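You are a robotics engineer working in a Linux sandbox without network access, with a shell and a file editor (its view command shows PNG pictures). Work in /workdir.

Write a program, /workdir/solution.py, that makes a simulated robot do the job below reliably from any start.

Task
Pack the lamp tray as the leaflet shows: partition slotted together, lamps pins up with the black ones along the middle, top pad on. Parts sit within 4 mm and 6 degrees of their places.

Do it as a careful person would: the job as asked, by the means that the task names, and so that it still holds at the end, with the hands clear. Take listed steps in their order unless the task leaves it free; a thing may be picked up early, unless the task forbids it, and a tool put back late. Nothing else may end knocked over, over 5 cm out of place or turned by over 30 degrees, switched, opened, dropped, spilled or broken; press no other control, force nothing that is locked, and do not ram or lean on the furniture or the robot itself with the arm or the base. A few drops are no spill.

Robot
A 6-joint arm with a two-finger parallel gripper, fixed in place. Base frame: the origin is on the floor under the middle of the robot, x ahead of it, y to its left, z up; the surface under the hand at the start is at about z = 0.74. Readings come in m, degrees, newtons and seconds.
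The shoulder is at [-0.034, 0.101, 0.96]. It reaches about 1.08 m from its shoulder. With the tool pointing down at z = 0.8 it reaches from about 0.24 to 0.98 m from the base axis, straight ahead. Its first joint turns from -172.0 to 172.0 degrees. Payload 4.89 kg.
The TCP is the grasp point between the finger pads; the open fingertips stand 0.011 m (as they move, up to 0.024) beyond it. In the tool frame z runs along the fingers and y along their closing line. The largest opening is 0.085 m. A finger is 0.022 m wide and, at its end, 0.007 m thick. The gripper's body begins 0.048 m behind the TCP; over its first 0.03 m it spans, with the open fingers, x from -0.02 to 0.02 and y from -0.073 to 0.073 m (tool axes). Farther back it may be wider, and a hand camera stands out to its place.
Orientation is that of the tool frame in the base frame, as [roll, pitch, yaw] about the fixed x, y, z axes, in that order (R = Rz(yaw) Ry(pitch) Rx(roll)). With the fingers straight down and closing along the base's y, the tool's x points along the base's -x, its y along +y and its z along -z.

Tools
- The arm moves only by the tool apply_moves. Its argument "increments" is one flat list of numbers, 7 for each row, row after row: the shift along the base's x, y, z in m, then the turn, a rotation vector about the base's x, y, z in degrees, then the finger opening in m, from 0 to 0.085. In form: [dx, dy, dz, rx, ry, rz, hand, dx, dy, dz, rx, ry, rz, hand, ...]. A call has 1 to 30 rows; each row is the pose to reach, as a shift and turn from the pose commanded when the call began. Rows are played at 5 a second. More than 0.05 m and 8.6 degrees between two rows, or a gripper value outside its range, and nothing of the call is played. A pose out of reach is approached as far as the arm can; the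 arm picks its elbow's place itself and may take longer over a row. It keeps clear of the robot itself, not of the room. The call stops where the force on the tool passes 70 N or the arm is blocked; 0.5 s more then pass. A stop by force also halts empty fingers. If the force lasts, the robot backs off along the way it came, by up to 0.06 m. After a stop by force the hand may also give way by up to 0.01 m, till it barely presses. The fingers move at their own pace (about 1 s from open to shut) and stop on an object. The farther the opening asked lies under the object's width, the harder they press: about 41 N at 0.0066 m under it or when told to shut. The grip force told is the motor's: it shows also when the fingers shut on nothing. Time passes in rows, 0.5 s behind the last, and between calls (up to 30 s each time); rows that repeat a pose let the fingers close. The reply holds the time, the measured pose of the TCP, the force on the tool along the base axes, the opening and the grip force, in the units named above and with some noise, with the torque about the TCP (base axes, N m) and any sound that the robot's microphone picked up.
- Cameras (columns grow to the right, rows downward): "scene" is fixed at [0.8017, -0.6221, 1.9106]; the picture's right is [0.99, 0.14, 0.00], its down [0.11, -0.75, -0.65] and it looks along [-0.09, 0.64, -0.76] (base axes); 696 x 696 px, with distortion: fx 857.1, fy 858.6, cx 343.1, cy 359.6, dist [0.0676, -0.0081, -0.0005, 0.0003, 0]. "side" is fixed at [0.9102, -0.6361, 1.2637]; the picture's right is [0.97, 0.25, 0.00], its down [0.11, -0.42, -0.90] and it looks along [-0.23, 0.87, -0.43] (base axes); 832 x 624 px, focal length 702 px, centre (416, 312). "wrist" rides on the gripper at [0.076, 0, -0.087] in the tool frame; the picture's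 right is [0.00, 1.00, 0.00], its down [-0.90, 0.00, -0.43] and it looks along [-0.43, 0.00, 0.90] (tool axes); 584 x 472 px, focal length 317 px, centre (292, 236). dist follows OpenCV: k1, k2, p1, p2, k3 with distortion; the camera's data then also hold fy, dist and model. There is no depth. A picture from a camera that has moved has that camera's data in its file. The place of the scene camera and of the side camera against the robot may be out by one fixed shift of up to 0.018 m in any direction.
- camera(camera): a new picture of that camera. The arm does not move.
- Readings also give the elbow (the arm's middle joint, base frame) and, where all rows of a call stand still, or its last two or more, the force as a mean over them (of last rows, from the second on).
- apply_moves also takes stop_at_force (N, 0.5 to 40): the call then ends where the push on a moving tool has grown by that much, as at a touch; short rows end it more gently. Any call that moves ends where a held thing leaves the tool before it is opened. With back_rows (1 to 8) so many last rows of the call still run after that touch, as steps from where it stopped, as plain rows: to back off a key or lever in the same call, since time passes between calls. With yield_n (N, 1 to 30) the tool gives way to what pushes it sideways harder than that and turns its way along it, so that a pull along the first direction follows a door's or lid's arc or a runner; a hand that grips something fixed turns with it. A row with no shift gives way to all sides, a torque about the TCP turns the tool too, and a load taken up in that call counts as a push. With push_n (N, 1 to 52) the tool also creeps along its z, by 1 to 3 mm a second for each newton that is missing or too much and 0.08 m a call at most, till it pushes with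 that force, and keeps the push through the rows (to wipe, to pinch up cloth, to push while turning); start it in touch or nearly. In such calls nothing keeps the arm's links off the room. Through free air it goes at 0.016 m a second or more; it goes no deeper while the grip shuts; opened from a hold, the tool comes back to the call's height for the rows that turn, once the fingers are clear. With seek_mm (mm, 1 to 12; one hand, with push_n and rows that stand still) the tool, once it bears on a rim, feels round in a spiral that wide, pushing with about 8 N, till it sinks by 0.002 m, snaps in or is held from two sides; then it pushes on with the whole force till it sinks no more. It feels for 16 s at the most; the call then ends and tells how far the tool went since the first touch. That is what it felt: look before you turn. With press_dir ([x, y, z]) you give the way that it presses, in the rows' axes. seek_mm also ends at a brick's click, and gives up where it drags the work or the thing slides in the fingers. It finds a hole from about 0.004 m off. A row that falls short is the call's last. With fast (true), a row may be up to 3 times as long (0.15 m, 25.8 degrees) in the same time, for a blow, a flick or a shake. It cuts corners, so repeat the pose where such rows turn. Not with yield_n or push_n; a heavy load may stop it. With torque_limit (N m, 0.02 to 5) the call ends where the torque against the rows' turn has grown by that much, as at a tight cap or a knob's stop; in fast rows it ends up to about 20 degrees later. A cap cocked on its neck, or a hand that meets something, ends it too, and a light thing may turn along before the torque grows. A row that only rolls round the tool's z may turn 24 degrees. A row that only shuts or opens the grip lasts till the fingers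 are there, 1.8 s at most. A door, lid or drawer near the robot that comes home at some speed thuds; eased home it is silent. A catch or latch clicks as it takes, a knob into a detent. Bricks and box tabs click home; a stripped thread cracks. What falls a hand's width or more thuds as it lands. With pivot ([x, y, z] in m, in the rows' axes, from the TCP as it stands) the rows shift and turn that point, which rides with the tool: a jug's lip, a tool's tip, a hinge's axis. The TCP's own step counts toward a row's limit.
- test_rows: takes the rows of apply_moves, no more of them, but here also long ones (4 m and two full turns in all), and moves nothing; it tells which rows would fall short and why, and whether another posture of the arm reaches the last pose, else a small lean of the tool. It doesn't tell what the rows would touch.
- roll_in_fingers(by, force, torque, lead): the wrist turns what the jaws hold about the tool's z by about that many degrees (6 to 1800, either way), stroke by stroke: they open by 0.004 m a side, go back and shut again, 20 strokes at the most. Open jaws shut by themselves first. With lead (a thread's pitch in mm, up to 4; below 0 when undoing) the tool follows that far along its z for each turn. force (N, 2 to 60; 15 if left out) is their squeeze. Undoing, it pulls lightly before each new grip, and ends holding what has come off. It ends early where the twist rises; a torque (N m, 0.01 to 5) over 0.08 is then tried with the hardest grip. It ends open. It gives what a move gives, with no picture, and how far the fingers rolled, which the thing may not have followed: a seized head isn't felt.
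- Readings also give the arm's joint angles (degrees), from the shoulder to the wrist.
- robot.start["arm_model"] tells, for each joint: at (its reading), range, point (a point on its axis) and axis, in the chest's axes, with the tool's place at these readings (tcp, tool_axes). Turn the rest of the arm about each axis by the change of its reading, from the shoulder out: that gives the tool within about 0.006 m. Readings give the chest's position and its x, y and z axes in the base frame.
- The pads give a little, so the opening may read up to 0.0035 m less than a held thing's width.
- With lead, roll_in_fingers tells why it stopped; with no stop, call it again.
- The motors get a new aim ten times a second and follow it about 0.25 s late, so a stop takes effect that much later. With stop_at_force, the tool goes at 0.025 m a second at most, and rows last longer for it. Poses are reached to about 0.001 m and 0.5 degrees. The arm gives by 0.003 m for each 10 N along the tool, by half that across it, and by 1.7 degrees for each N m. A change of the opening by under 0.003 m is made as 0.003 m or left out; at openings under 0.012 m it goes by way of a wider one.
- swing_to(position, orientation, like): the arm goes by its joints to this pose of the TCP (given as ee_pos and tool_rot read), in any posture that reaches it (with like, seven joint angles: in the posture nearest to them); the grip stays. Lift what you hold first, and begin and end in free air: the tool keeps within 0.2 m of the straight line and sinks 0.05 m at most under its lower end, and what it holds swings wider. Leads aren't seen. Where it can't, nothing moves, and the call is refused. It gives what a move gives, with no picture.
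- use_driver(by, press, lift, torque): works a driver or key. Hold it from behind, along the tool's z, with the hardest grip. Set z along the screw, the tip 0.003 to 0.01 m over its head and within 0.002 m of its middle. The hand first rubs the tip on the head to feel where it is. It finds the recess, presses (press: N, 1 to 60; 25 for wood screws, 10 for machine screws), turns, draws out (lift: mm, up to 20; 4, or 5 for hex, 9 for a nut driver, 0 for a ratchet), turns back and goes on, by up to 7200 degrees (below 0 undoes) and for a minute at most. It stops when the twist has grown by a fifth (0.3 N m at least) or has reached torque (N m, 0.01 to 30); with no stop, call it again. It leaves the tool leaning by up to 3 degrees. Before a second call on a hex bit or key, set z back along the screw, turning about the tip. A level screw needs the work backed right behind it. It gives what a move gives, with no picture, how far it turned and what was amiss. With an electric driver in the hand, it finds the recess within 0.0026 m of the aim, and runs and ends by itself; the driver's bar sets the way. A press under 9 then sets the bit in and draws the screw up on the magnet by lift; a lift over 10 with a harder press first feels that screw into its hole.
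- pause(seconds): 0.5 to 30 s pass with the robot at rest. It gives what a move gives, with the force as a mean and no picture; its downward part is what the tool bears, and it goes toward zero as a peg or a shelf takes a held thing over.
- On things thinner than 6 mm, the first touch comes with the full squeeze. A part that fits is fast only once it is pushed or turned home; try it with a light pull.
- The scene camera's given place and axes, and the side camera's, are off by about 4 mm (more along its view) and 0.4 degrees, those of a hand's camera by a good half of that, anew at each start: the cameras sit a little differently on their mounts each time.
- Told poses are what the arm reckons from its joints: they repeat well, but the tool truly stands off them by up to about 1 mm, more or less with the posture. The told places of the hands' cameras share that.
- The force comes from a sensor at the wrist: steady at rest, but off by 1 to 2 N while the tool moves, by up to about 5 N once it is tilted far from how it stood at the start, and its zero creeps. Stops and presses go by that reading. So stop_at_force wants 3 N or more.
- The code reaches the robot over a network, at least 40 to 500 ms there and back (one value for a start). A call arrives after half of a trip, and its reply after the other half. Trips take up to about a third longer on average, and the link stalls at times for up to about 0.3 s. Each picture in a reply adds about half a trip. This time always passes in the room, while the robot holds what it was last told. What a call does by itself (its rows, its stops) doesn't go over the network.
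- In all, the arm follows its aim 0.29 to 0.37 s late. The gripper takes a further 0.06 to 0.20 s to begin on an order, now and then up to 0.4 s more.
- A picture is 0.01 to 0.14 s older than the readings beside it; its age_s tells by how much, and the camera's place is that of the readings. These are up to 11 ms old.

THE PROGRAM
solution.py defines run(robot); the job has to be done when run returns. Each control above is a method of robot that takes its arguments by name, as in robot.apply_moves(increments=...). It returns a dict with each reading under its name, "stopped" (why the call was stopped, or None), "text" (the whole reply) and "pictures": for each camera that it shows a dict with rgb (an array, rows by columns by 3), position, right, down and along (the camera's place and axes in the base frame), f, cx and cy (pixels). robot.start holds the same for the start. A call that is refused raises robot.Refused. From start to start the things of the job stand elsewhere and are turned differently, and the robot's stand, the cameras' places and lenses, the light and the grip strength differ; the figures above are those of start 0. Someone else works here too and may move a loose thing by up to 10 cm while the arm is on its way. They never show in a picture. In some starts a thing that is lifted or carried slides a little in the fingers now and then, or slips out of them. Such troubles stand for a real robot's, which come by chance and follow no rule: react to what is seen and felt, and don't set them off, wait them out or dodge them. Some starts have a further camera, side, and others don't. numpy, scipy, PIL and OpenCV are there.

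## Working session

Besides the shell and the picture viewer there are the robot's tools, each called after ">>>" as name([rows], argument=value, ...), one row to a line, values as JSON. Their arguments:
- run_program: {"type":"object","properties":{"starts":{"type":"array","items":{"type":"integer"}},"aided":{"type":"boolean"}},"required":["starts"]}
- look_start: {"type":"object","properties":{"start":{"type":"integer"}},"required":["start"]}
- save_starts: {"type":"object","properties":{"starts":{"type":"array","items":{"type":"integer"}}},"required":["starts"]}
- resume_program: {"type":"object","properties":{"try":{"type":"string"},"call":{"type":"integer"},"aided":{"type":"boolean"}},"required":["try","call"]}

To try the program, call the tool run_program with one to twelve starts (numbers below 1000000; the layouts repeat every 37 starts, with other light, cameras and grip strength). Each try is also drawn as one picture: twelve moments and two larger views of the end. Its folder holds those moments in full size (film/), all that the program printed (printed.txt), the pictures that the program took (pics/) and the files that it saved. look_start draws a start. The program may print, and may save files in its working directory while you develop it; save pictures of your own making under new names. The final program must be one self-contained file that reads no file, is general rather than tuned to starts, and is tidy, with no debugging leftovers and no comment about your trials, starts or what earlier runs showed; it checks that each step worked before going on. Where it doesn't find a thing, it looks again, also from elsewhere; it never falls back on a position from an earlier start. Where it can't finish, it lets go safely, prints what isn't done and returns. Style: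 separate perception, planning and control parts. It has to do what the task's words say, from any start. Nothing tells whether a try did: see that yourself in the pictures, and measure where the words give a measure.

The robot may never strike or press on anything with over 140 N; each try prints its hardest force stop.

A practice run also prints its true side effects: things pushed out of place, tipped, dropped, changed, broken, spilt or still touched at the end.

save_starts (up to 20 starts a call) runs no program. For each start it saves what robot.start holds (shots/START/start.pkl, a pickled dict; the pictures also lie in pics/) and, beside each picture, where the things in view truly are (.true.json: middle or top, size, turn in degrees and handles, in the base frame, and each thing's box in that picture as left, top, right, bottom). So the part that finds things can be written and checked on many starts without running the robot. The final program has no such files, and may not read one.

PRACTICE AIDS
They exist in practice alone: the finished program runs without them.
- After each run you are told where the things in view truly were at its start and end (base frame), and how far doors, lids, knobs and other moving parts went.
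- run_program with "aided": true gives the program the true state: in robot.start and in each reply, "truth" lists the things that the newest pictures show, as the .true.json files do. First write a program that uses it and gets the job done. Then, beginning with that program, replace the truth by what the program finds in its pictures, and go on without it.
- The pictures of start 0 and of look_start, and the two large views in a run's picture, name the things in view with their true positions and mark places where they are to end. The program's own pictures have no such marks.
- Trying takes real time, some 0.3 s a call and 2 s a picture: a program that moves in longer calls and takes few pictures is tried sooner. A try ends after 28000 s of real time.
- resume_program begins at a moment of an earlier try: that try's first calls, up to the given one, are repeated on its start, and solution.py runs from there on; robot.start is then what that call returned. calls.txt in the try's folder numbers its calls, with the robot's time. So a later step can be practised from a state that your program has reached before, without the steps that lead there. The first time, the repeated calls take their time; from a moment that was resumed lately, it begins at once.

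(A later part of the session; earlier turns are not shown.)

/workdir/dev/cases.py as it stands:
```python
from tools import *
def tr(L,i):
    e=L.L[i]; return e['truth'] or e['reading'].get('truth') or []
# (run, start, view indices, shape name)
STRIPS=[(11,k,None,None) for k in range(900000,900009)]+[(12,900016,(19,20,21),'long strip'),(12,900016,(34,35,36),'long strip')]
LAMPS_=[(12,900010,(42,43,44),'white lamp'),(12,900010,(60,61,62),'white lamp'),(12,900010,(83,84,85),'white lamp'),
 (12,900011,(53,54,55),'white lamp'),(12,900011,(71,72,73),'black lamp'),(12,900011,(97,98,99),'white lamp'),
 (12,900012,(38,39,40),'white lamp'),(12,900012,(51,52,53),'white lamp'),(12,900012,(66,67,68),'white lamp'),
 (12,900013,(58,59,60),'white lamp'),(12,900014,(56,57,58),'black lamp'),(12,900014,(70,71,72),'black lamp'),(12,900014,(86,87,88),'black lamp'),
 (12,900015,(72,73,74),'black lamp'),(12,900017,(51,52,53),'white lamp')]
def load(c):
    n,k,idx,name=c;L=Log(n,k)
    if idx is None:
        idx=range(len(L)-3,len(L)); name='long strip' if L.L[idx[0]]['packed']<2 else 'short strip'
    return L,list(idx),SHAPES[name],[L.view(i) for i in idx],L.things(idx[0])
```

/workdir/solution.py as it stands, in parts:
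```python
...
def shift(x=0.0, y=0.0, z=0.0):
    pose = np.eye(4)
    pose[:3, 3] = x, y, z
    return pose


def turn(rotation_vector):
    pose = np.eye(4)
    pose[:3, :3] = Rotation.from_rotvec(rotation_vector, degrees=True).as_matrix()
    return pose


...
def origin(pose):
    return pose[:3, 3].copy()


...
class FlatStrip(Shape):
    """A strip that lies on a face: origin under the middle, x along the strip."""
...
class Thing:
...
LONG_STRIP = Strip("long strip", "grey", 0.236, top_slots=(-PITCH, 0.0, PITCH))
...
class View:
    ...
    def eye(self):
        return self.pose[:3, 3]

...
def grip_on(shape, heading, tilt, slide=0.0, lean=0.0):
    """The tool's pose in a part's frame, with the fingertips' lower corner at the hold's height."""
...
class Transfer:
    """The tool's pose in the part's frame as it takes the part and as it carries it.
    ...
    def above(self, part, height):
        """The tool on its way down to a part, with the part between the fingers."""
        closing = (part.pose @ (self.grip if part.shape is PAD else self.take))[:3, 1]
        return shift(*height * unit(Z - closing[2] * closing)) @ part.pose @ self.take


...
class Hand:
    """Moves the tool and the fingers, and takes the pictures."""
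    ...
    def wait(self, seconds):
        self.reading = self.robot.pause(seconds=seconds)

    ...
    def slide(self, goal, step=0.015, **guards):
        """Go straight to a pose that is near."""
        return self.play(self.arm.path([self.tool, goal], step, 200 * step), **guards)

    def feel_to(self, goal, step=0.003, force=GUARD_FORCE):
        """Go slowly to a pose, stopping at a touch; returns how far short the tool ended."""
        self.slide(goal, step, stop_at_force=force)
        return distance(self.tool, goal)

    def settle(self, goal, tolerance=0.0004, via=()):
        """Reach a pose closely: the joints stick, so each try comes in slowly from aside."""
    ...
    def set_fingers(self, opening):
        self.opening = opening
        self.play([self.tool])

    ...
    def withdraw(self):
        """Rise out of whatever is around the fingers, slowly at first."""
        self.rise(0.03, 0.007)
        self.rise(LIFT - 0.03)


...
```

```bash
cd /workdir && ls runs | tail -20; grep -v "^PIC" runs/019_start900063/printed.txt | cut -c1-260 | sed -n 1,140p
```

```text
017_start900054
017_start900055
018_start57
018_start58
018_start59
018_start60
018_start61
018_start62
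018_start63
018_start64
018_start65
018_start66
018_start67
018_start68
019_start900060
019_start900061
019_start900062
019_start900063
019_start900064
019_start900065
    tray search Fit([702.2 153.8 736.0 | 0.0 0.0 131.0] 0.94 0.07mm)
    calibrated [-1.2 0.3 -3.5 | 0.0 -0.1 -0.2] [701.5 151.3 739.8 | 0.0 0.0 131.2] 0.8436
    scene offset [-0.00349987 -0.01143785  0.        ] 0.4930
    rack [726.0 -154.0 739.8 | 0.0 0.0 -42.0] (0.7882 0.9667 1.0000 0.9615 0.9615)
    rack [726.0 -154.0 739.8 | 0.0 0.0 -41.0] (1.0000 1.0000 0.8824 0.9167 0.9700)
    strip Fit([770.8 -103.3 747.8 | 0.0 0.0 -41.2] 0.97 0.11mm)
    above [0.4 -0.1 0.0 | 0.0 0.0 -0.0] 0.8750 0.0003
    gripped 0.0027
    SHIFT 0 [8.0 -19.8 0.0 | 0.0 0.0 4.1]
    tray [-7.9 0.4 0.0 | 0.0 0.0 -4.1] 0.4440 0.0002
    LOSTTRAY
    tray [-8.4 -4.9 0.0 | 0.0 0.0 -4.1] 0.5695 0.0002
    tray search Fit([701.7 151.4 739.9 | 0.0 0.0 131.2] 0.92 0.08mm)
    tray [0.1 -0.5 0.0 | 0.0 0.0 0.2] 0.9582 0.0000
    lowered 0.0014 (-0.3000 -0.2000 3.9000) (-0.0300 -0.0400 0.0200)
    tray [-0.2 0.3 0.0 | 0.0 0.0 -0.1] 0.9169 0.0000
    packed long strip [0.0 0.0 0.0 | 0.0 -0.3 0.0] 0.7800
    rack [726.0 -154.0 739.8 | 0.0 0.0 -41.0] (1.0000 0.9615 0.9200 0.9694)
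    strip Fit([748.7 -129.0 747.8 | 0.0 0.0 -41.1] 0.97 0.11mm)
    above [0.8 -0.2 0.0 | 0.0 0.0 -0.3] 0.8542 0.0003
    gripped 0.0027
STOP call 59 stopped in row 7: the held thing left the tool; the commanded pose is now the measured one [0.7483, -0.1293, 0.8774] [-0.4, -0.2, 0.2] [0.0, -0.05, 0.01] 0.0
    SLIPPED long strip 79 282 [748.1 -129.0 826.8 | -0.0 0.0 -41.1]
    stray long strip 3 0 Fit([746.4 -131.0 762.6 | 35.2 105.1 106.6] 0.95 0.10mm) 46.8567
    stray long strip 6 0 Fit([746.5 -130.9 762.9 | -86.3 28.9 -29.1] 0.94 0.07mm) 67.8931
    REGRIP long strip
    PROP long strip [757.3 -116.6 761.5 | 0.3 -0.1 -37.1] [0.0 0.0 23.7 | 0.0 180.0 0.0] [100.7 -66.2 48.0 | 0.0 0.0 45.0]
    gripped 0.0348
STOP call 77 stopped in row 1: the held thing left the tool; the commanded pose is now the measured one [0.757, -0.1167, 0.7876] [-0.1, 0.0, 0.1] [0.0, 0.0, 0.03] 0.0315
    set down 0.0010
    tray [0.9 -0.1 0.0 | 0.0 0.0 -0.0] 0.9932 0.0000
    tray [-0.2 -0.3 0.0 | 0.0 0.0 0.0] 0.8630 0.0001
    tray [0.1 -0.0 0.0 | 0.0 0.0 -0.0] 0.8747 0.0001
    stray long strip 3 0 Fit([745.0 -133.1 763.0 | 35.8 106.6 105.4] 0.94 0.12mm) 30.2523
    stray long strip 6 0 Fit([745.1 -133.0 762.9 | -86.3 29.0 -29.1] 0.94 0.07mm) 60.3019
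    REGRIP long strip
    PROP long strip [756.0 -118.7 761.5 | 0.3 -0.1 -37.1] [0.0 0.0 23.7 | 0.0 180.0 0.0] [100.7 -66.2 48.0 | 0.0 0.0 45.0]
    gripped 0.0315
    NOPICK long strip
    stray long strip 3 0 Fit([744.8 -136.2 762.9 | 33.1 107.8 107.6] 0.96 0.10mm) 48.1767
    stray long strip 6 0 Fit([744.7 -136.2 763.0 | -86.8 26.7 -26.9] 0.92 0.07mm) 67.5074
    REGRIP long strip
    PROP long strip [754.8 -121.3 761.6 | 0.2 -0.1 -34.2] [0.0 0.0 23.7 | 0.0 180.0 0.0] [100.7 -66.2 48.0 | 0.0 0.0 45.0]
    gripped 0.0315
    NOPICK long strip
    stray long strip 3 0 Fit([744.3 -137.5 762.8 | 32.1 107.5 109.1] 0.91 0.09mm) 47.5673
    stray long strip 6 0 Fit([744.4 -137.5 762.9 | -87.0 25.9 -26.1] 0.92 0.06mm) 67.3059
    REGRIP long strip
    PROP long strip [754.3 -122.5 761.5 | 0.2 -0.1 -33.2] [0.0 0.0 23.7 | 0.0 180.0 0.0] [100.7 -66.2 48.0 | 0.0 0.0 45.0]
STOP call 139 stopped in row 1: the held thing left the tool; the commanded pose is now the measured one [0.7544, -0.1227, 0.7876] [-0.2, 0.3, 2.4] [-0.06, -0.04, 0.03] 0.0312
    gripped 0.0312
    NOPICK long strip
    stray long strip 3 0 Fit([742.5 -141.4 762.8 | 31.8 108.2 109.1] 0.96 0.10mm) 47.2698
    stray long strip 6 0 Fit([742.6 -141.5 762.9 | -86.9 25.5 -25.8] 0.93 0.06mm) 64.9725
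    REGRIP long strip
    PROP long strip [752.3 -126.4 761.5 | 0.4 -0.2 -32.8] [0.0 0.0 23.7 | 0.0 180.0 0.0] [100.7 -66.2 48.0 | 0.0 0.0 45.0]
    gripped 0.0360
STOP call 163 stopped in row 18: the force on the tool changed by as much as was asked; the commanded po [0.7191, 0.0309, 0.8156] [-0.2, -0.3, 1.9] [0.02, -0.03, 0.03] 0.036
    set down 0.0051
    tray [-0.3 0.3 0.0 | 0.0 0.0 -0.0] 0.7774 0.0000
    tray [0.2 0.1 0.0 | 0.0 0.0 0.0] 0.7021 0.0001
    tray [0.2 -0.6 0.0 | 0.0 0.0 0.0] 0.7000 0.0001
    stray long strip 3 0 Fit([717.0 13.0 790.6 | 8.7 122.5 131.5] 0.87 0.09mm) 53.6040
    tray [-0.4 0.3 0.0 | 0.0 0.0 -0.1] 0.8024 0.0001
    tray [-0.1 -0.3 0.0 | 0.0 0.0 0.1] 0.6667 0.0001
    tray [0.2 0.2 0.0 | 0.0 0.0 -0.1] 0.7189 0.0001
    stray long strip 6 0 Fit([717.0 13.1 790.7 | 8.6 122.7 131.3] 0.91 0.05mm) 80.2026
    REGRIP long strip
    SCOOP long strip [717.0 13.1 790.7 | 8.6 122.7 131.3] [0.0 16.0 35.9 | 0.0 176.1 -37.4] [241.4 -148.9 8.0 | -0.0 -0.0 -172.4]
    gripped 0.0027
STOP call 190 stopped in row 13: the force on the tool changed by as much as was asked; the commanded po [0.7494, -0.129, 0.8053] [-0.3, -0.4, 1.3] [0.06, -0.04, 0.02] 0.0027
    set down 0.0194
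    stray long strip 3 0 Fit([750.1 -128.5 763.0 | 85.5 -32.6 -32.6] 0.90 0.10mm) 34.9370
    stray long strip 6 0 Fit([750.0 -128.5 763.3 | 86.1 -32.9 -32.5] 0.94 0.07mm) 56.0158
    REGRIP long strip
    PROP long strip [738.0 -141.9 761.7 | 0.4 -0.3 -41.7] [0.0 0.0 23.7 | 0.0 180.0 0.0] [100.7 -66.2 48.0 | 0.0 0.0 45.0]
    gripped 0.0384
    NOPICK long strip
    stray long strip 3 0 Fit([751.0 -127.8 762.8 | 85.5 -32.5 -32.5] 0.91 0.10mm) 36.9757
    stray long strip 6 0 Fit([751.0 -127.9 763.1 | -39.3 -103.2 102.9] 0.94 0.07mm) 57.7671
    REGRIP long strip
Stopped: a long strip could not be put into its place. Not packed: long strip, short strip, short strip, short strip, white lamp, white lamp, white lamp, white lamp, black lamp, black lamp, black lamp, black lamp, white lamp, white lamp, white lamp, white lamp
                                                                                                                                                                                                                                                                    
SUMMARY packed 1 events ['SHIFT 0', 'LOSTTRAY', 'SLIPPED long strip 79 282', 'REGRIP long strip', 'PROP long strip', 'REGRIP long strip', 'PROP long strip', 'NOPICK long strip', 'REGRIP long strip', 'PROP long strip', 'NOPICK long strip', 'REGRIP long strip', 
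cpu 156.843570806 calls 227 pics 70
```

```bash
cd /workdir && cat dev/tools.py dev/t27.py dev/t31.py dev/multi.py dev/ends.py
```

```text
import subprocess;subprocess.run(['bash','/workdir/dev/build.sh'])
import pickle,json,time,re,glob
from sol import *
from mont import mont
np.set_printoptions(precision=4,suppress=True,linewidth=200)
def start(i):
    s=pickle.load(open(f'/workdir/shots/{i}/start.pkl','rb'));t=json.load(open(f'/workdir/shots/{i}/pics/000_scene.true.json'))['things']
    return s,t
def canvas(v,k=1): return cv2.resize(np.clip(v.rgb,0,255).astype(np.uint8),None,fx=k,fy=k,interpolation=cv2.INTER_CUBIC)
def dots(im,v,P,col=(255,0,0),k=1):
    for u in v.project(P):
        if abs(u).max()<2000: cv2.circle(im,tuple(np.round(((u+.5)*k-.5)*16).astype(int).tolist()),8,col,-1,cv2.LINE_AA,4)
def draw(im,v,shape,pose,col=(255,0,0),k=1):
    dots(im,v,place(pose,shape.outline(place(inverse(pose),v.eye))[:,:3]),col,k)
SHAPES={s.name:s for s in (TRAY,PAD,RACK,LEAFLET,LONG_STRIP,SHORT_STRIP,*LAMPS.values())}
from sol import _fmt as fmt
class Log:
    def __init__(s,n,k="*"):
        s.dir=glob.glob(f'/workdir/runs/{n:03d}_start{k}')[0];s.L=pickle.load(open(s.dir+'/log.pkl','rb'))
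    def __len__(s): return len(s.L)
    def view(s,i,mount=None):
        e=s.L[i];pic=dict(e['meta'],rgb=cv2.imdecode(e['png'],1))
        if e['camera']!='wrist': return View(pic,told_camera_pose(pic))
        tool=told_camera_pose(pic)@inverse(NOMINAL_MOUNT);tool[:3,3]=e['reading']['ee_pos']
        return View(pic,tool@(e['mount'] if mount is None else mount),tool,float(np.clip(e['reading']['width'],0,.085)))
    def things(s,i): return [Thing(SHAPES[n],p) for n,p in s.L[i]['things'] or []]
    def cargo(s,i):
        c=s.L[i]['cargo'];return c and Thing(SHAPES[c[0]],c[1])
    def show(s,idx,out='v/a.png',cols=3,scale=1,overlay=False):
        ims=[]
        for i in idx:
            v=s.view(i);im=canvas(v)
            if overlay:
                for t in s.things(i):
                    if len(t.shape.edges) or isinstance(t.shape,Lamp): draw(im,v,t.shape,t.pose)
                c=s.cargo(i)
                if c and v.tool is not None: draw(im,v,c.shape,v.tool@c.pose,(0,255,255))
            ims.append(im)
        mont(ims,'/workdir/'+out,cols,scale,labels=list(idx))
from cases import *
def setup(n,k,idx):
    L=Log(n,k);s,_=start(k%37);arm=Arm(s);th=L.things(idx[-1]);b=Bench(th[0].pose[2,3])
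    b.tray=th[0];b.leaflet=[t for t in th if t.shape is LEAFLET][0];b.rack=([t for t in th if t.shape is RACK]+[None])[0]
    b.packed=packing_order()[:L.L[idx[-1]]['packed']]
    b.loose=[t for t in th if t.shape not in (TRAY,RACK,LEAFLET) and distance(t.pose,b.tray.pose)>.11]
    views=[L.view(i) for i in idx]
    class H: pass
    h=H();h.arm=arm;h.tool=views[0].tool
    return L,arm,b,Scout(h,b),views
def P(x,r): return shift(*np.array(x)/1e3)@turn(np.array(r))
if __name__=='__main__':
  for k,idx,name,pose in ((900021,range(124,130),'white',P([670.7,291.3,799.0],[-98.7,-45.4,-103.4])),(900023,range(161,167),'black',P([522.1,398.0,766.3],[-101.7,76.5,73.9]))):
    L,arm,b,sc,views=setup(13,k,list(idx));lamp=Thing(LAMPS[name],pose)
    pl=sc.free_places(views,origin(pose));print(k,len(pl),'lean',lean_of(pose),'neck',place(pose,(0,0,.043)),b.height)
    dh=bearing(-pose[2,:3]);R=[]
    for h in range(0,360,15):
        for t in range(-88,89,8):
            tool=pose@grip_on(lamp.shape,dh+h,t,.005*np.sin(np.radians(t)))
            if 180-lean_of(tool)<70: R.append((round(1e3*arm.clearance(tool,.034,b.things(),b.height),1),round(1e3*arm.clearance(tool,.028,b.things(),b.height),1),h,t,workable(arm,tool,.04),round(arm.posture(tool).roll)))
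    print(sorted(R)[::-1][:8])
from t27 import *
for k in range(900041,900046):
    last=0
    for line in open(f'/workdir/runs/016_start{k}/printed.txt'):
        if line.startswith('PIC'): last=int(line.split()[1])
        m=re.match(r'\s+SCOOP (\w+ strip) \[([^\]]*)\]',line)
        if m:
            x=[float(a) for a in m[2].replace('|','').split()]
            L,arm,b,sc,views=setup(16,k,[last]);part=Thing(SHAPES[m[1]],P(x[:3],x[3:]))
            t0=time.time();r=plan_righting(arm,b,part,b.rack.pose@shift(0,b.racked[-1][1],RACK.FLOOR),views[0].tool)
            print(k,m[1],r and (type(r[0].shape).__name__,fmt(r[1].take),r[1].opening),round(time.time()-t0,1))
import sys
from tools import *
ims=[];lab=[];ov='o' in sys.argv
for a in sys.argv[1:]:
    if a=='o': continue
    n,st,idx=a.split('/');L=Log(int(n),st)
    for i in map(int,idx.split(',')):
        v=L.view(i);im=canvas(v)
        if ov:
            for t in L.things(i):
                if len(t.shape.edges) or isinstance(t.shape,Lamp): draw(im,v,t.shape,t.pose)
            c=L.cargo(i)
            if c and v.tool is not None: draw(im,v,c.shape,v.tool@c.pose,(0,255,255))
        if im.shape[0]!=472: im=cv2.resize(im,(int(im.shape[1]*472/im.shape[0]),472))
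        ims.append(im);lab.append(f'{n}/{st}/{i}')
mont(ims,'/workdir/v/a.png',3 if len(ims)<10 else 4,1 if len(ims)<10 else .75,labels=lab)
import sys
from tools import *
n=int(sys.argv[1]);ims=[];lab=[]
for d in sorted(glob.glob(f'/workdir/runs/{n:03d}_start*')):
    k=d.split('start')[-1];L=Log(n,k);i=len(L)-1;v=L.view(i);tray=L.things(i)[0].pose
    xs,ys=np.meshgrid(np.arange(-.135,.135,.0007),np.arange(.1,-.1,-.0007))
    P=place(tray,np.dstack([xs,ys,np.full_like(xs,.05)]))
    ims.append(np.clip(v.at('colour',P),0,255).astype(np.uint8));lab.append(k)
mont(ims,'/workdir/v/a.png',4,1,labels=lab)
```

```bash
cd /workdir && for d in runs/01[4569]_*; do if grep -q "  PROP" $d/printed.txt; then echo $d $(grep calibrated $d/printed.txt | sed 's/.*\] \[\(.*\)\].*/\1/'); grep -A3 "  PROP" $d/printed.txt | grep -v PIC | cut -c1-150; fi; done | head -90
```

```text
runs/016_start900041 742.7 232.7 739.5 | 0.0 0.0 135.0
    PROP long strip [863.6 -9.5 761.3 | -0.1 -0.1 122.5] [0.0 0.0 23.5 | 0.0 180.0 0.0] [100.7 -66.2 48.0 | 0.0 0.0 45.0]
    gripped 0.0336
--
    PROP long strip [862.7 -9.9 761.2 | -0.3 -0.3 122.5] [0.0 0.0 23.5 | 0.0 180.0 0.0] [100.7 -66.2 48.0 | 0.0 0.0 45.0]
    gripped 0.0359
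    set down 0.0015
runs/019_start900063 701.5 151.3 739.8 | 0.0 0.0 131.2
    PROP long strip [757.3 -116.6 761.5 | 0.3 -0.1 -37.1] [0.0 0.0 23.7 | 0.0 180.0 0.0] [100.7 -66.2 48.0 | 0.0 0.0 45.0]
    gripped 0.0348
STOP call 77 stopped in row 1: the held thing left the tool; the commanded pose is now the measured one [0.757, -0.1167, 0.7876] [-0.1, 0.0, 0.1] [0.0
    set down 0.0010
--
    PROP long strip [756.0 -118.7 761.5 | 0.3 -0.1 -37.1] [0.0 0.0 23.7 | 0.0 180.0 0.0] [100.7 -66.2 48.0 | 0.0 0.0 45.0]
    gripped 0.0315
--
    PROP long strip [754.8 -121.3 761.6 | 0.2 -0.1 -34.2] [0.0 0.0 23.7 | 0.0 180.0 0.0] [100.7 -66.2 48.0 | 0.0 0.0 45.0]
    gripped 0.0315
--
    PROP long strip [754.3 -122.5 761.5 | 0.2 -0.1 -33.2] [0.0 0.0 23.7 | 0.0 180.0 0.0] [100.7 -66.2 48.0 | 0.0 0.0 45.0]
STOP call 139 stopped in row 1: the held thing left the tool; the commanded pose is now the measured one [0.7544, -0.1227, 0.7876] [-0.2, 0.3, 2.4] [-
    gripped 0.0312
--
    PROP long strip [752.3 -126.4 761.5 | 0.4 -0.2 -32.8] [0.0 0.0 23.7 | 0.0 180.0 0.0] [100.7 -66.2 48.0 | 0.0 0.0 45.0]
    gripped 0.0360
STOP call 163 stopped in row 18: the force on the tool changed by as much as was asked; the commanded po [0.7191, 0.0309, 0.8156] [-0.2, -0.3, 1.9] [0
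    set down 0.0051
--
    PROP long strip [738.0 -141.9 761.7 | 0.4 -0.3 -41.7] [0.0 0.0 23.7 | 0.0 180.0 0.0] [100.7 -66.2 48.0 | 0.0 0.0 45.0]
    gripped 0.0384
```

```bash
cd /workdir && for d in runs/01[456]_*; do echo $d $(grep calibrated $d/printed.txt | sed 's/.*\] \[\(.*\)\].*/\1/'); grep -A2 -E "PROP|SCOOP" $d/printed.txt | grep -v -E "PIC|SUMMARY|^--" | cut -c1-130;  done | head -120
```

```text
runs/014_start900030 731.6 210.8 740.1 | 0.0 0.0 130.8
runs/014_start900031 675.7 80.0 739.8 | 0.0 0.0 148.0
runs/014_start900032 716.0 105.8 740.1 | 0.0 0.0 135.6
runs/014_start900033 706.4 197.8 738.9 | 0.0 0.0 135.0
runs/014_start900034 624.3 126.1 739.4 | 0.0 0.0 135.7
runs/014_start900035 618.8 190.9 739.9 | 0.0 0.0 134.6
runs/015_start900030 731.7 210.8 740.0 | 0.0 0.0 130.8
runs/015_start900033 706.5 197.8 738.7 | 0.0 0.0 135.0
runs/015_start900034 624.3 126.1 739.6 | 0.0 0.0 135.7
runs/015_start900035 618.7 190.9 739.8 | 0.0 0.0 134.6
runs/016_start900040 784.5 163.2 739.7 | 0.0 0.0 138.4
runs/016_start900041 742.7 232.7 739.5 | 0.0 0.0 135.0
    PROP long strip [863.6 -9.5 761.3 | -0.1 -0.1 122.5] [0.0 0.0 23.5 | 0.0 180.0 0.0] [100.7 -66.2 48.0 | 0.0 0.0 45.0]
    gripped 0.0336
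    PROP long strip [862.7 -9.9 761.2 | -0.3 -0.3 122.5] [0.0 0.0 23.5 | 0.0 180.0 0.0] [100.7 -66.2 48.0 | 0.0 0.0 45.0]
    gripped 0.0359
    set down 0.0015
    SCOOP long strip [767.7 131.7 789.5 | 89.4 -0.6 -0.5] [-45.0 19.6 34.0 | 0.0 173.9 -46.6] [254.1 -97.1 8.0 | 0.0 0.0 -12.4]
    gripped 0.0036
STOP call 123 stopped in row 15: the force on the tool changed by as much as was asked; the commanded po [0.8296, 0.0213, 0.7977] 
cpu 133.209847622 calls 296 pics 76
runs/016_start900042 815.4 164.0 739.8 | 0.0 0.0 136.7
    SCOOP short strip [830.9 58.3 790.0 | -88.9 -15.6 15.9] [-9.9 -24.5 33.7 | -141.3 9.8 -30.0] [303.6 -117.4 8.0 | 0.0 0.0 0.9]
    gripped 0.0037
STOP call 151 stopped in row 16: the force on the tool changed by as much as was asked; the commanded po [0.9448, -0.1243, 0.8001]
cpu 76.72088627500001 calls 241 pics 58
runs/016_start900043 792.1 97.6 739.9 | 0.0 0.0 134.4
    SCOOP short strip [847.8 -91.0 755.4 | -0.3 127.8 114.2] [-65.0 27.5 30.5 | 137.4 5.5 14.4] [285.4 -97.2 8.0 | 0.0 0.0 -5.0]
    gripped 0.0032
STOP call 175 stopped in row 17: the force on the tool changed by as much as was asked; the commanded po [0.879, -0.1238, 0.7958] 
cpu 97.203718486 calls 281 pics 78
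runs/016_start900044 742.4 92.2 739.8 | 0.0 0.0 135.1
    SCOOP short strip [737.2 11.0 788.5 | 20.4 -115.0 -110.5] [9.9 24.5 33.7 | -10.3 -149.2 48.5] [250.8 -147.4 8.0 | 0.0 0.0 -5.0
    gripped 0.0031
STOP call 144 stopped in row 14: the force on the tool changed by as much as was asked; the commanded po [0.825, -0.197, 0.8065] [
    SCOOP short strip [761.3 -181.0 762.9 | 88.5 -19.6 -19.5] [-60.0 19.6 34.0 | 0.0 173.9 -46.6] [245.7 -214.7 8.0 | 0.0 0.0 -4.9
    gripped 0.0031
STOP call 233 stopped in row 16: the force on the tool changed by as much as was asked; the commanded po [0.7286, -0.1878, 0.795] 
cpu 121.906747603 calls 275 pics 76
runs/016_start900045 661.1 237.2 739.3 | 0.0 0.0 132.0
    SCOOP short strip [722.7 -43.0 762.4 | 88.5 -20.1 -20.1] [-45.0 19.6 34.0 | 0.0 173.9 -46.6] [288.0 -162.5 8.0 | 0.0 0.0 1.4]
    gripped 0.0036
STOP call 185 stopped in row 10: the force on the tool changed by as much as was asked; the commanded po [0.7037, -0.0543, 0.809] 
cpu 76.622827589 calls 228 pics 58
```

```bash
cd /workdir && ls runs/019_start900063/; python3 - <<'E'
import pickle
L=pickle.load(open('/workdir/runs/019_start900063/log.pkl','rb'))
for i,e in enumerate(L):
    if e['truth'] and i in (18,19,20,21,22,23,24,30):
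        print(i,e['call'],[ (t['name'],t.get('centre'),t.get('tilt'),t.get('foot_top_z'),t.get('size')) for t in e['truth'] if 'strip' in t['name'] or 'rack' in t['name']][:6])
E
```

```text
calls.txt
film
film.png
log.pkl
pics
printed.txt
solution.py
18 41 [('long partition strip', [0.748, -0.129, 0.766], 0, [0.748, 0.784], [0.236, 0.003, 0.036]), ('long partition strip', [0.739, 0.161, 0.896], 0, [0.878, 0.915], [0.236, 0.003, 0.036]), ('short partition strip', [0.681, -0.206, 0.766], 0, [0.748, 0.784], [0.167, 0.003, 0.036]), ('short partition strip', [0.704, -0.18, 0.766], 0, [0.748, 0.784], [0.167, 0.003, 0.036]), ('short partition strip', [0.726, -0.155, 0.766], 0, [0.748, 0.784], [0.167, 0.003, 0.036])]
19 50 [('long partition strip', [0.748, -0.129, 0.766], 0, [0.748, 0.784], [0.236, 0.003, 0.036]), ('long partition strip', [0.723, 0.17, 0.762], 0, [0.744, 0.78], [0.236, 0.003, 0.036]), ('short partition strip', [0.681, -0.206, 0.766], 0, [0.748, 0.784], [0.167, 0.003, 0.036]), ('short partition strip', [0.704, -0.18, 0.766], 0, [0.748, 0.784], [0.167, 0.003, 0.036]), ('short partition strip', [0.726, -0.155, 0.766], 0, [0.748, 0.784], [0.167, 0.003, 0.036])]
20 52 [('long partition strip', [0.748, -0.129, 0.766], 0, [0.748, 0.784], [0.236, 0.003, 0.036]), ('long partition strip', [0.723, 0.17, 0.762], 0, [0.744, 0.78], [0.236, 0.003, 0.036]), ('short partition strip', [0.681, -0.206, 0.766], 0, [0.748, 0.784], [0.167, 0.003, 0.036]), ('short partition strip', [0.704, -0.18, 0.766], 0, [0.748, 0.784], [0.167, 0.003, 0.036]), ('short partition strip', [0.726, -0.155, 0.766], 0, [0.748, 0.784], [0.167, 0.003, 0.036])]
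21 54 [('long partition strip', [0.748, -0.129, 0.766], 0, [0.748, 0.784], [0.236, 0.003, 0.036]), ('long partition strip', [0.723, 0.17, 0.762], 0, [0.744, 0.78], [0.236, 0.003, 0.036]), ('short partition strip', [0.681, -0.206, 0.766], 0, [0.748, 0.784], [0.167, 0.003, 0.036]), ('short partition strip', [0.704, -0.18, 0.766], 0, [0.748, 0.784], [0.167, 0.003, 0.036]), ('short partition strip', [0.726, -0.155, 0.766], 0, [0.748, 0.784], [0.167, 0.003, 0.036])]
22 62 [('long partition strip', [0.757, -0.117, 0.762], 90, [0.761, 0.764], [0.236, 0.003, 0.036]), ('long partition strip', [0.723, 0.17, 0.762], 0, [0.744, 0.78], [0.236, 0.003, 0.036]), ('short partition strip', [0.681, -0.206, 0.766], 0, [0.748, 0.784], [0.167, 0.003, 0.036]), ('short partition strip', [0.704, -0.18, 0.766], 0, [0.748, 0.784], [0.167, 0.003, 0.036]), ('short partition strip', [0.726, -0.155, 0.766], 0, [0.748, 0.784], [0.167, 0.003, 0.036])]
23 64 [('long partition strip', [0.757, -0.117, 0.762], 90, [0.761, 0.764], [0.236, 0.003, 0.036]), ('long partition strip', [0.723, 0.17, 0.762], 0, [0.744, 0.78], [0.236, 0.003, 0.036]), ('short partition strip', [0.681, -0.206, 0.766], 0, [0.748, 0.784], [0.167, 0.003, 0.036]), ('short partition strip', [0.704, -0.18, 0.766], 0, [0.748, 0.784], [0.167, 0.003, 0.036]), ('short partition strip', [0.726, -0.155, 0.766], 0, [0.748, 0.784], [0.167, 0.003, 0.036])]
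24 66 [('long partition strip', [0.757, -0.117, 0.762], 90, [0.761, 0.764], [0.236, 0.003, 0.036]), ('long partition strip', [0.723, 0.17, 0.762], 0, [0.744, 0.78], [0.236, 0.003, 0.036]), ('short partition strip', [0.681, -0.206, 0.766], 0, [0.748, 0.784], [0.167, 0.003, 0.036]), ('short partition strip', [0.704, -0.18, 0.766], 0, [0.748, 0.784], [0.167, 0.003, 0.036]), ('short partition strip', [0.726, -0.155, 0.766], 0, [0.748, 0.784], [0.167, 0.003, 0.036])]
30 91 [('long partition strip', [0.756, -0.119, 0.762], 90, [0.761, 0.764], [0.236, 0.003, 0.036]), ('long partition strip', [0.723, 0.169, 0.762], 0, [0.744, 0.78], [0.236, 0.003, 0.036]), ('short partition strip', [0.681, -0.206, 0.766], 0, [0.748, 0.784], [0.167, 0.003, 0.036]), ('short partition strip', [0.704, -0.18, 0.766], 0, [0.748, 0.784], [0.167, 0.003, 0.036]), ('short partition strip', [0.726, -0.155, 0.766], 0, [0.748, 0.784], [0.167, 0.003, 0.036])]
```

```bash
cd /workdir && sed -n '73,78p;135,140p;157,162p' runs/019_start900063/calls.txt | cut -c1-600
```

```text
73 152.4 s apply_moves
74 155.1 s apply_moves
75 157.6 s apply_moves
76 159.5 s apply_moves
77 160.4 s apply_moves
78 161.5 s pause
135 327.1 s camera
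136 342.1 s apply_moves
137 344.9 s apply_moves
138 347.4 s apply_moves
139 349.2 s apply_moves
140 350.3 s apply_moves
157 404.9 s apply_moves
158 406.6 s apply_moves
159 408.7 s apply_moves
160 410.8 s apply_moves
161 413.1 s apply_moves
162 416.0 s apply_moves
```

```bash
cd /workdir && cp solution.py dev/solution_keep.py && cat src/*.py > solution.py && cat >> solution.py <<'E'

import pickle
def say(*a): pass
def run(robot):
    s = pickle.load(open('/workdir/shots/%d/start.pkl' % (900063 % 37), 'rb'))
    class R:
        start = dict(s)
        def __getattr__(self, n):
            def call(**kw):
                o = getattr(robot, n)(**kw)
                if n != 'camera':
                    print(n, len(kw.get('increments', []))//7, o['ee_pos'], o['tool_rot'], o['force'], o['width'], o['grasp_force'], (o['stopped'] or '')[:60])
                return o
            return call
    r = R()
    hand = Hand(r); hand.reading = robot.pause(seconds=0.5)
    P = lambda x, r: shift(*np.array(x)/1e3) @ turn(np.array(r))
    def truth():
        o = robot.camera(camera='wrist')
        t = [t for t in o['truth'] if 'long' in t['name']][0]
        print(t); return t
    pose = P([757.3, -116.6, 761.5], [0, 0, -37.1])
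    flat = Thing(FlatStrip(LONG_STRIP), pose)
    g = grip_on(flat.shape, 0, 0)
    tr = Transfer(g, g, np.eye(4), 0.043)
    hand.opening = 0.043
    hand.slide(tr.above(flat, 0.06))
    truth()
    hand.settle(tr.above(flat, 0.03), 0.001)
    print('goal', origin(tr.above(flat, 0)))
    hand.feel_to(tr.above(flat, 0), 0.005)
    hand.wait(0.5)
    hand.feel_to(tr.above(flat, -0.002), 0.005)
    hand.wait(0.5)
    hand.feel_to(tr.above(flat, -0.004), 0.005)
    hand.wait(0.5)
    truth()
    hand.set_fingers(0.031)
    truth()
    hand.withdraw()
    truth()
E
```

```text
(no output)
```

>>> resume_program(try="019_start900063", call=72, aided=true)

```text
start 900063: the program ran to its end; ended at 161 s after 16 calls; force stops 0; side effects: lt long0 is still touched; picture: runs/020_start900063/film.png
truly, at the start (base frame, m): lamp tray middle [0.701, 0.151, 0.764], turned -49.0 degrees; long partition strip middle [0.748, -0.129, 0.766], turned -41.0 degrees; long partition strip middle [0.771, -0.103, 0.766], turned -41.0 degrees; short partition strip middle [0.681, -0.206, 0.766], turned -41.0 degrees; short partition strip middle [0.704, -0.18, 0.766], turned -41.0 degrees; short partition strip middle [0.726, -0.155, 0.766], turned -41.0 degrees; white spot lamp middle [0.479, 0.231, 0.769], turned -23.0 degrees; white spot lamp middle [0.258, 0.247, 0.769], turned 122.0 degrees; white spot lamp middle [0.491, 0.02, 0.769], turned -98.0 degrees; white spot lamp middle [0.448, 0.361, 0.769], turned -73.0 degrees; black spot lamp middle [0.314, 0.19, 0.769], turned -153.0 degrees; black spot lamp middle [0.369, 0.286, 0.769], turned 27.0 degrees; black spot lamp middle [0.441, 0.095, 0.769], turned -108.0 degrees; black spot lamp middle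 [0.594, 0.484, 0.769], turned -99.0 degrees; white spot lamp middle [0.599, 0.046, 0.769], turned 71.0 degrees; white spot lamp middle [0.402, 0.441, 0.769], turned -3.0 degrees
truly, at the end (base frame, m): lamp tray middle [0.702, 0.151, 0.764], turned -49.0 degrees; long partition strip middle [0.757, -0.116, 0.852], turned -37.0 degrees; long partition strip middle [0.723, 0.17, 0.762], turned -49.0 degrees; short partition strip middle [0.681, -0.206, 0.766], turned -41.0 degrees; short partition strip middle [0.704, -0.18, 0.766], turned -41.0 degrees; short partition strip middle [0.726, -0.155, 0.766], turned -41.0 degrees; white spot lamp middle [0.479, 0.231, 0.769], turned -23.0 degrees; white spot lamp middle [0.258, 0.247, 0.769], turned 122.0 degrees; white spot lamp middle [0.491, 0.02, 0.769], turned -98.0 degrees; white spot lamp middle [0.448, 0.361, 0.769], turned -73.0 degrees; black spot lamp middle [0.314, 0.19, 0.769], turned -153.0 degrees; black spot lamp middle [0.369, 0.286, 0.769], turned 27.0 degrees; black spot lamp middle [0.441, 0.095, 0.769], turned -108.0 degrees; black spot lamp middle [0.594, 0.484, 0.769], turned -99.0 degrees; white spot lamp middle [0.599, 0.046, 0.769], turned 71.0 degrees; white spot lamp middle [0.402, 0.441, 0.769], turned -3.0 degrees
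apply_moves 20 [0.7572, -0.1162, 0.8449] [-180.0, 0.0, 142.8] [-0.1, 0.2, 0.9] 0.0435 0.1 
{'name': 'long partition strip', 'centre': [0.757, -0.117, 0.762], 'size': [0.236, 0.003, 0.036], 'yaw': -37.0, 'tilt': 90, 'foot_top_z': [0.761, 0.764]}
apply_moves 10 [0.758, -0.1172, 0.8158] [-180.0, 0.0, 142.8] [0.1, 0.3, 0.3] 0.0435 0.1 
goal [ 0.7573     -0.1166      0.78524281]
apply_moves 9 [0.7565, -0.1164, 0.7849] [-180.0, -0.1, 143.3] [0.5, -0.2, 0.7] 0.0435 0.0 
pause 0 [0.7564, -0.1164, 0.785] [-180.0, -0.1, 143.3] [0.3, -0.5, 0.8] 0.0435 0.0 
apply_moves 3 [0.7576, -0.1169, 0.7827] [180.0, -0.1, 142.8] [-0.8, -0.2, 0.4] 0.0435 0.0 
pause 0 [0.7576, -0.1169, 0.7828] [180.0, 0.0, 142.8] [-0.8, -0.2, 0.5] 0.0435 0.2 
apply_moves 3 [0.7571, -0.1159, 0.7821] [180.0, -0.1, 142.8] [-0.7, 0.0, 0.4] 0.0435 0.1 
pause 0 [0.7571, -0.116, 0.7821] [180.0, 0.0, 142.8] [-0.5, 0.0, 0.0] 0.0435 0.0 
{'name': 'long partition strip', 'centre': [0.757, -0.117, 0.762], 'size': [0.236, 0.003, 0.036], 'yaw': -37.0, 'tilt': 90, 'foot_top_z': [0.761, 0.764]}
apply_moves 1 [0.7571, -0.116, 0.7821] [180.0, -0.1, 142.8] [-0.3, -0.2, 0.4] 0.036 17.1 
{'name': 'long partition strip', 'centre': [0.757, -0.116, 0.762], 'size': [0.236, 0.003, 0.036], 'yaw': -37.0, 'tilt': 90, 'foot_top_z': [0.761, 0.764]}
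apply_moves 7 [0.7569, -0.116, 0.8112] [180.0, 0.0, 142.8] [-0.7, 0.0, -0.1] 0.036 17.2 
apply_moves 7 [0.7571, -0.1162, 0.8713] [180.0, -0.1, 142.8] [-0.6, -0.2, 0.1] 0.036 17.2 
{'name': 'long partition strip', 'centre': [0.757, -0.116, 0.852], 'size': [0.236, 0.003, 0.036], 'yaw': -37.0, 'tilt': 90, 'foot_top_z': [0.85, 0.853]}
```

```bash
cd /workdir && cp dev/solution_keep.py solution.py; for d in runs/016_*; do echo $d; grep -E "^    (PROP|SCOOP|set down|stray.* [69] 0|rack|PUTBACK|SLIPPED|INJECT|PRESS|SHORT)" $d/printed.txt | cut -c1-120 | grep -A4 -E "SCOOP|PUTBACK" ;  done | head -120
```

```text
runs/016_start900040
    PUTBACK white lamp
runs/016_start900041
    SCOOP long strip [767.7 131.7 789.5 | 89.4 -0.6 -0.5] [-45.0 19.6 34.0 | 0.0 173.9 -46.6] [254.1 -97.1 8.0 | 0.0 0.0
    set down 0.0129
    stray long strip 6 0 Fit([855.2 -18.1 747.8 | -0.1 0.0 122.7] 0.91 0.05mm) 9.3674
    INJECT long strip 5 [0.72958547 0.18130494 0.87456768]
    SLIPPED long strip 185 139 [768.6 119.0 836.1 | -0.0 0.0 129.2]
--
    PUTBACK white lamp
runs/016_start900042
    SCOOP short strip [830.9 58.3 790.0 | -88.9 -15.6 15.9] [-9.9 -24.5 33.7 | -141.3 9.8 -30.0] [303.6 -117.4 8.0 | 0.0
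    set down 0.0126
    stray short strip 6 0 Fit([952.5 -132.5 747.9 | -0.1 -0.1 136.7] 0.93 0.07mm) 10.2232
    rack [952.0 -132.0 739.8 | 0.0 0.0 -43.0] (0.6182 0.8444)
    rack [952.0 -132.0 739.8 | 0.0 0.0 -43.0] (0.8333)
    PUTBACK white lamp
runs/016_start900043
    SCOOP short strip [847.8 -91.0 755.4 | -0.3 127.8 114.2] [-65.0 27.5 30.5 | 137.4 5.5 14.4] [285.4 -97.2 8.0 | 0.0 0
    set down 0.0096
    stray short strip 6 0 Fit([922.1 -177.2 748.3 | 0.3 -0.3 -51.2] 0.95 0.07mm) 7.3083
    rack [945.6 -152.7 739.9 | 0.0 0.0 -51.0] (0.8667)
    INJECT short strip 8 [ 0.80964856 -0.03191552  0.87493022]
--
    PUTBACK white lamp
runs/016_start900044
    SCOOP short strip [737.2 11.0 788.5 | 20.4 -115.0 -110.5] [9.9 24.5 33.7 | -10.3 -149.2 48.5] [250.8 -147.4 8.0 | 0.
    set down 0.0192
    stray short strip 6 0 Fit([820.3 -189.8 748.2 | -0.2 -0.4 130.7] 0.95 0.07mm) 7.5449
    rack [819.5 -188.5 739.8 | 0.0 0.0 -49.0] (0.6379 0.8444)
    rack [819.5 -188.5 739.8 | 0.0 0.0 -49.0] (0.7778)
--
    SCOOP short strip [761.3 -181.0 762.9 | 88.5 -19.6 -19.5] [-60.0 19.6 34.0 | 0.0 173.9 -46.6] [245.7 -214.7 8.0 | 0.
    set down 0.0092
    stray short strip 6 0 Fit([769.1 -233.8 748.0 | 0.1 -0.0 -49.0] 0.95 0.06mm) 7.9143
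    PUTBACK white lamp
runs/016_start900045
    SCOOP short strip [722.7 -43.0 762.4 | 88.5 -20.1 -20.1] [-45.0 19.6 34.0 | 0.0 173.9 -46.6] [288.0 -162.5 8.0 | 0.0
    set down 0.0242
    stray short strip 6 0 Fit([736.3 -86.9 760.7 | 0.1 0.0 -45.8] 0.92 0.04mm) 13.8404
    PUTBACK white lamp
```

```bash
cd /workdir && grep -H "^STOP" runs/01[0-9]_*/printed.txt | grep -v -E "as much as was asked|left the tool" | cut -c1-230 | head -30; grep -h "^SOUND" runs/018*/printed.txt | cut -c1-260 | head
```

```text
runs/019_start900064/printed.txt:STOP call 764 stopped in row 9: the force on the tool passed its limit at 73 N (the readings are from af [0.6595, 0.6308, 0.9933] [-2.3, -5.1, 0.2] [0.07, -0.08, -0.25] 0.0065
runs/019_start900064/printed.txt:STOP call 766 stopped in row 4: the force on the tool passed its limit at 85 N (the readings are from af [0.6557, 0.6458, 0.9765] [-2.8, -3.5, 0.2] [-0.01, -0.18, -0.27] 0.0065
runs/019_start900064/printed.txt:STOP call 768 stopped in row 4: the force on the tool passed its limit at 87 N (the readings are from af [0.656, 0.6592, 0.9621] [0.1, 1.4, -2.0] [-0.18, -0.01, -0.12] 0.0057
runs/019_start900064/printed.txt:STOP call 836 stopped in row 12: the force on the tool passed its limit at 74 N (the readings are from a [0.6686, 0.6675, 0.9811] [-0.5, 1.8, -2.8] [-0.24, -0.12, -0.13] 0.0
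```

```bash
cd /workdir && for d in runs/010_* runs/018_*; do echo $d $(grep SUMMARY $d/printed.txt | cut -c1-250); done
```

```text
runs/010_start40 SUMMARY packed 18 events []
runs/010_start43 SUMMARY packed 18 events ['SLIPPED long strip 30 345', 'AGAIN long strip']
runs/010_start47 SUMMARY packed 18 events []
runs/010_start48 SUMMARY packed 18 events ['SLIPPED short strip 30 360', 'AGAIN short strip', 'SLIPPED short strip 29 360', 'AGAIN short strip', 'SLIPPED white lamp 76 230', 'AGAIN white lamp', 'NOTFOUND white lamp', 'REGRIP white lamp']
runs/010_start49 SUMMARY packed 18 events ['NOTFOUND white lamp', 'SHORT 4', 'REGRIP top pad']
runs/010_start50 SUMMARY packed 18 events []
runs/010_start51 SUMMARY packed 18 events ['NOPICK white lamp', 'NOTFOUND white lamp', 'SHORT 17', 'SHORT 16', 'SHORT 16', 'SHORT 16']
runs/010_start52 SUMMARY packed 18 events ['SHORT 5', 'SLIPPED white lamp 25 344', 'AGAIN white lamp', 'SHORT 5', 'REGRIP top pad']
runs/010_start53 SUMMARY packed 18 events ['NOTFOUND long strip']
runs/010_start54 SUMMARY packed 18 events ['NOTFOUND white lamp']
runs/010_start55 SUMMARY packed 18 events []
runs/010_start56 SUMMARY packed 18 events ['SHORT 7', 'SHORT 6', 'SHORT 7', 'SHORT 7', 'SHORT 6', 'SHORT 6', 'PUTBACK top pad', 'AGAIN top pad', 'SHORT 7']
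runs/018_start57 SUMMARY packed 18 events []
runs/018_start58 SUMMARY packed 18 events ['SHORT 6', 'SLIPPED white lamp 24 398', 'AGAIN white lamp']
runs/018_start59 SUMMARY packed 18 events ['SHORT 9', 'DOUBT black lamp']
runs/018_start60 SUMMARY packed 18 events ['SHORT 13']
runs/018_start61 SUMMARY packed 18 events ['SHORT 3', 'SHORT 4']
runs/018_start62 SUMMARY packed 18 events ['SHORT 4', 'SHORT 10', 'SLIPPED black lamp 124 227', 'AGAIN black lamp', 'SLIPPED black lamp 67 296', 'AGAIN black lamp', 'SHORT 4', 'SHORT 7', 'DOUBT white lamp', 'DOUBT white lamp']
runs/018_start63 SUMMARY packed 18 events []
runs/018_start64 SUMMARY packed 18 events []
runs/018_start65 SUMMARY packed 18 events ['SHORT 4', 'REGRIP black lamp']
runs/018_start66 SUMMARY packed 18 events ['SLIPPED long strip 57 290', 'REGRIP long strip', 'SHORT 4', 'SHORT 7']
runs/018_start67 SUMMARY packed 18 events ['SHORT 9', 'NOPICK white lamp', 'AGAIN white lamp', 'SHORT 4']
runs/018_start68 SUMMARY packed 18 events []
```

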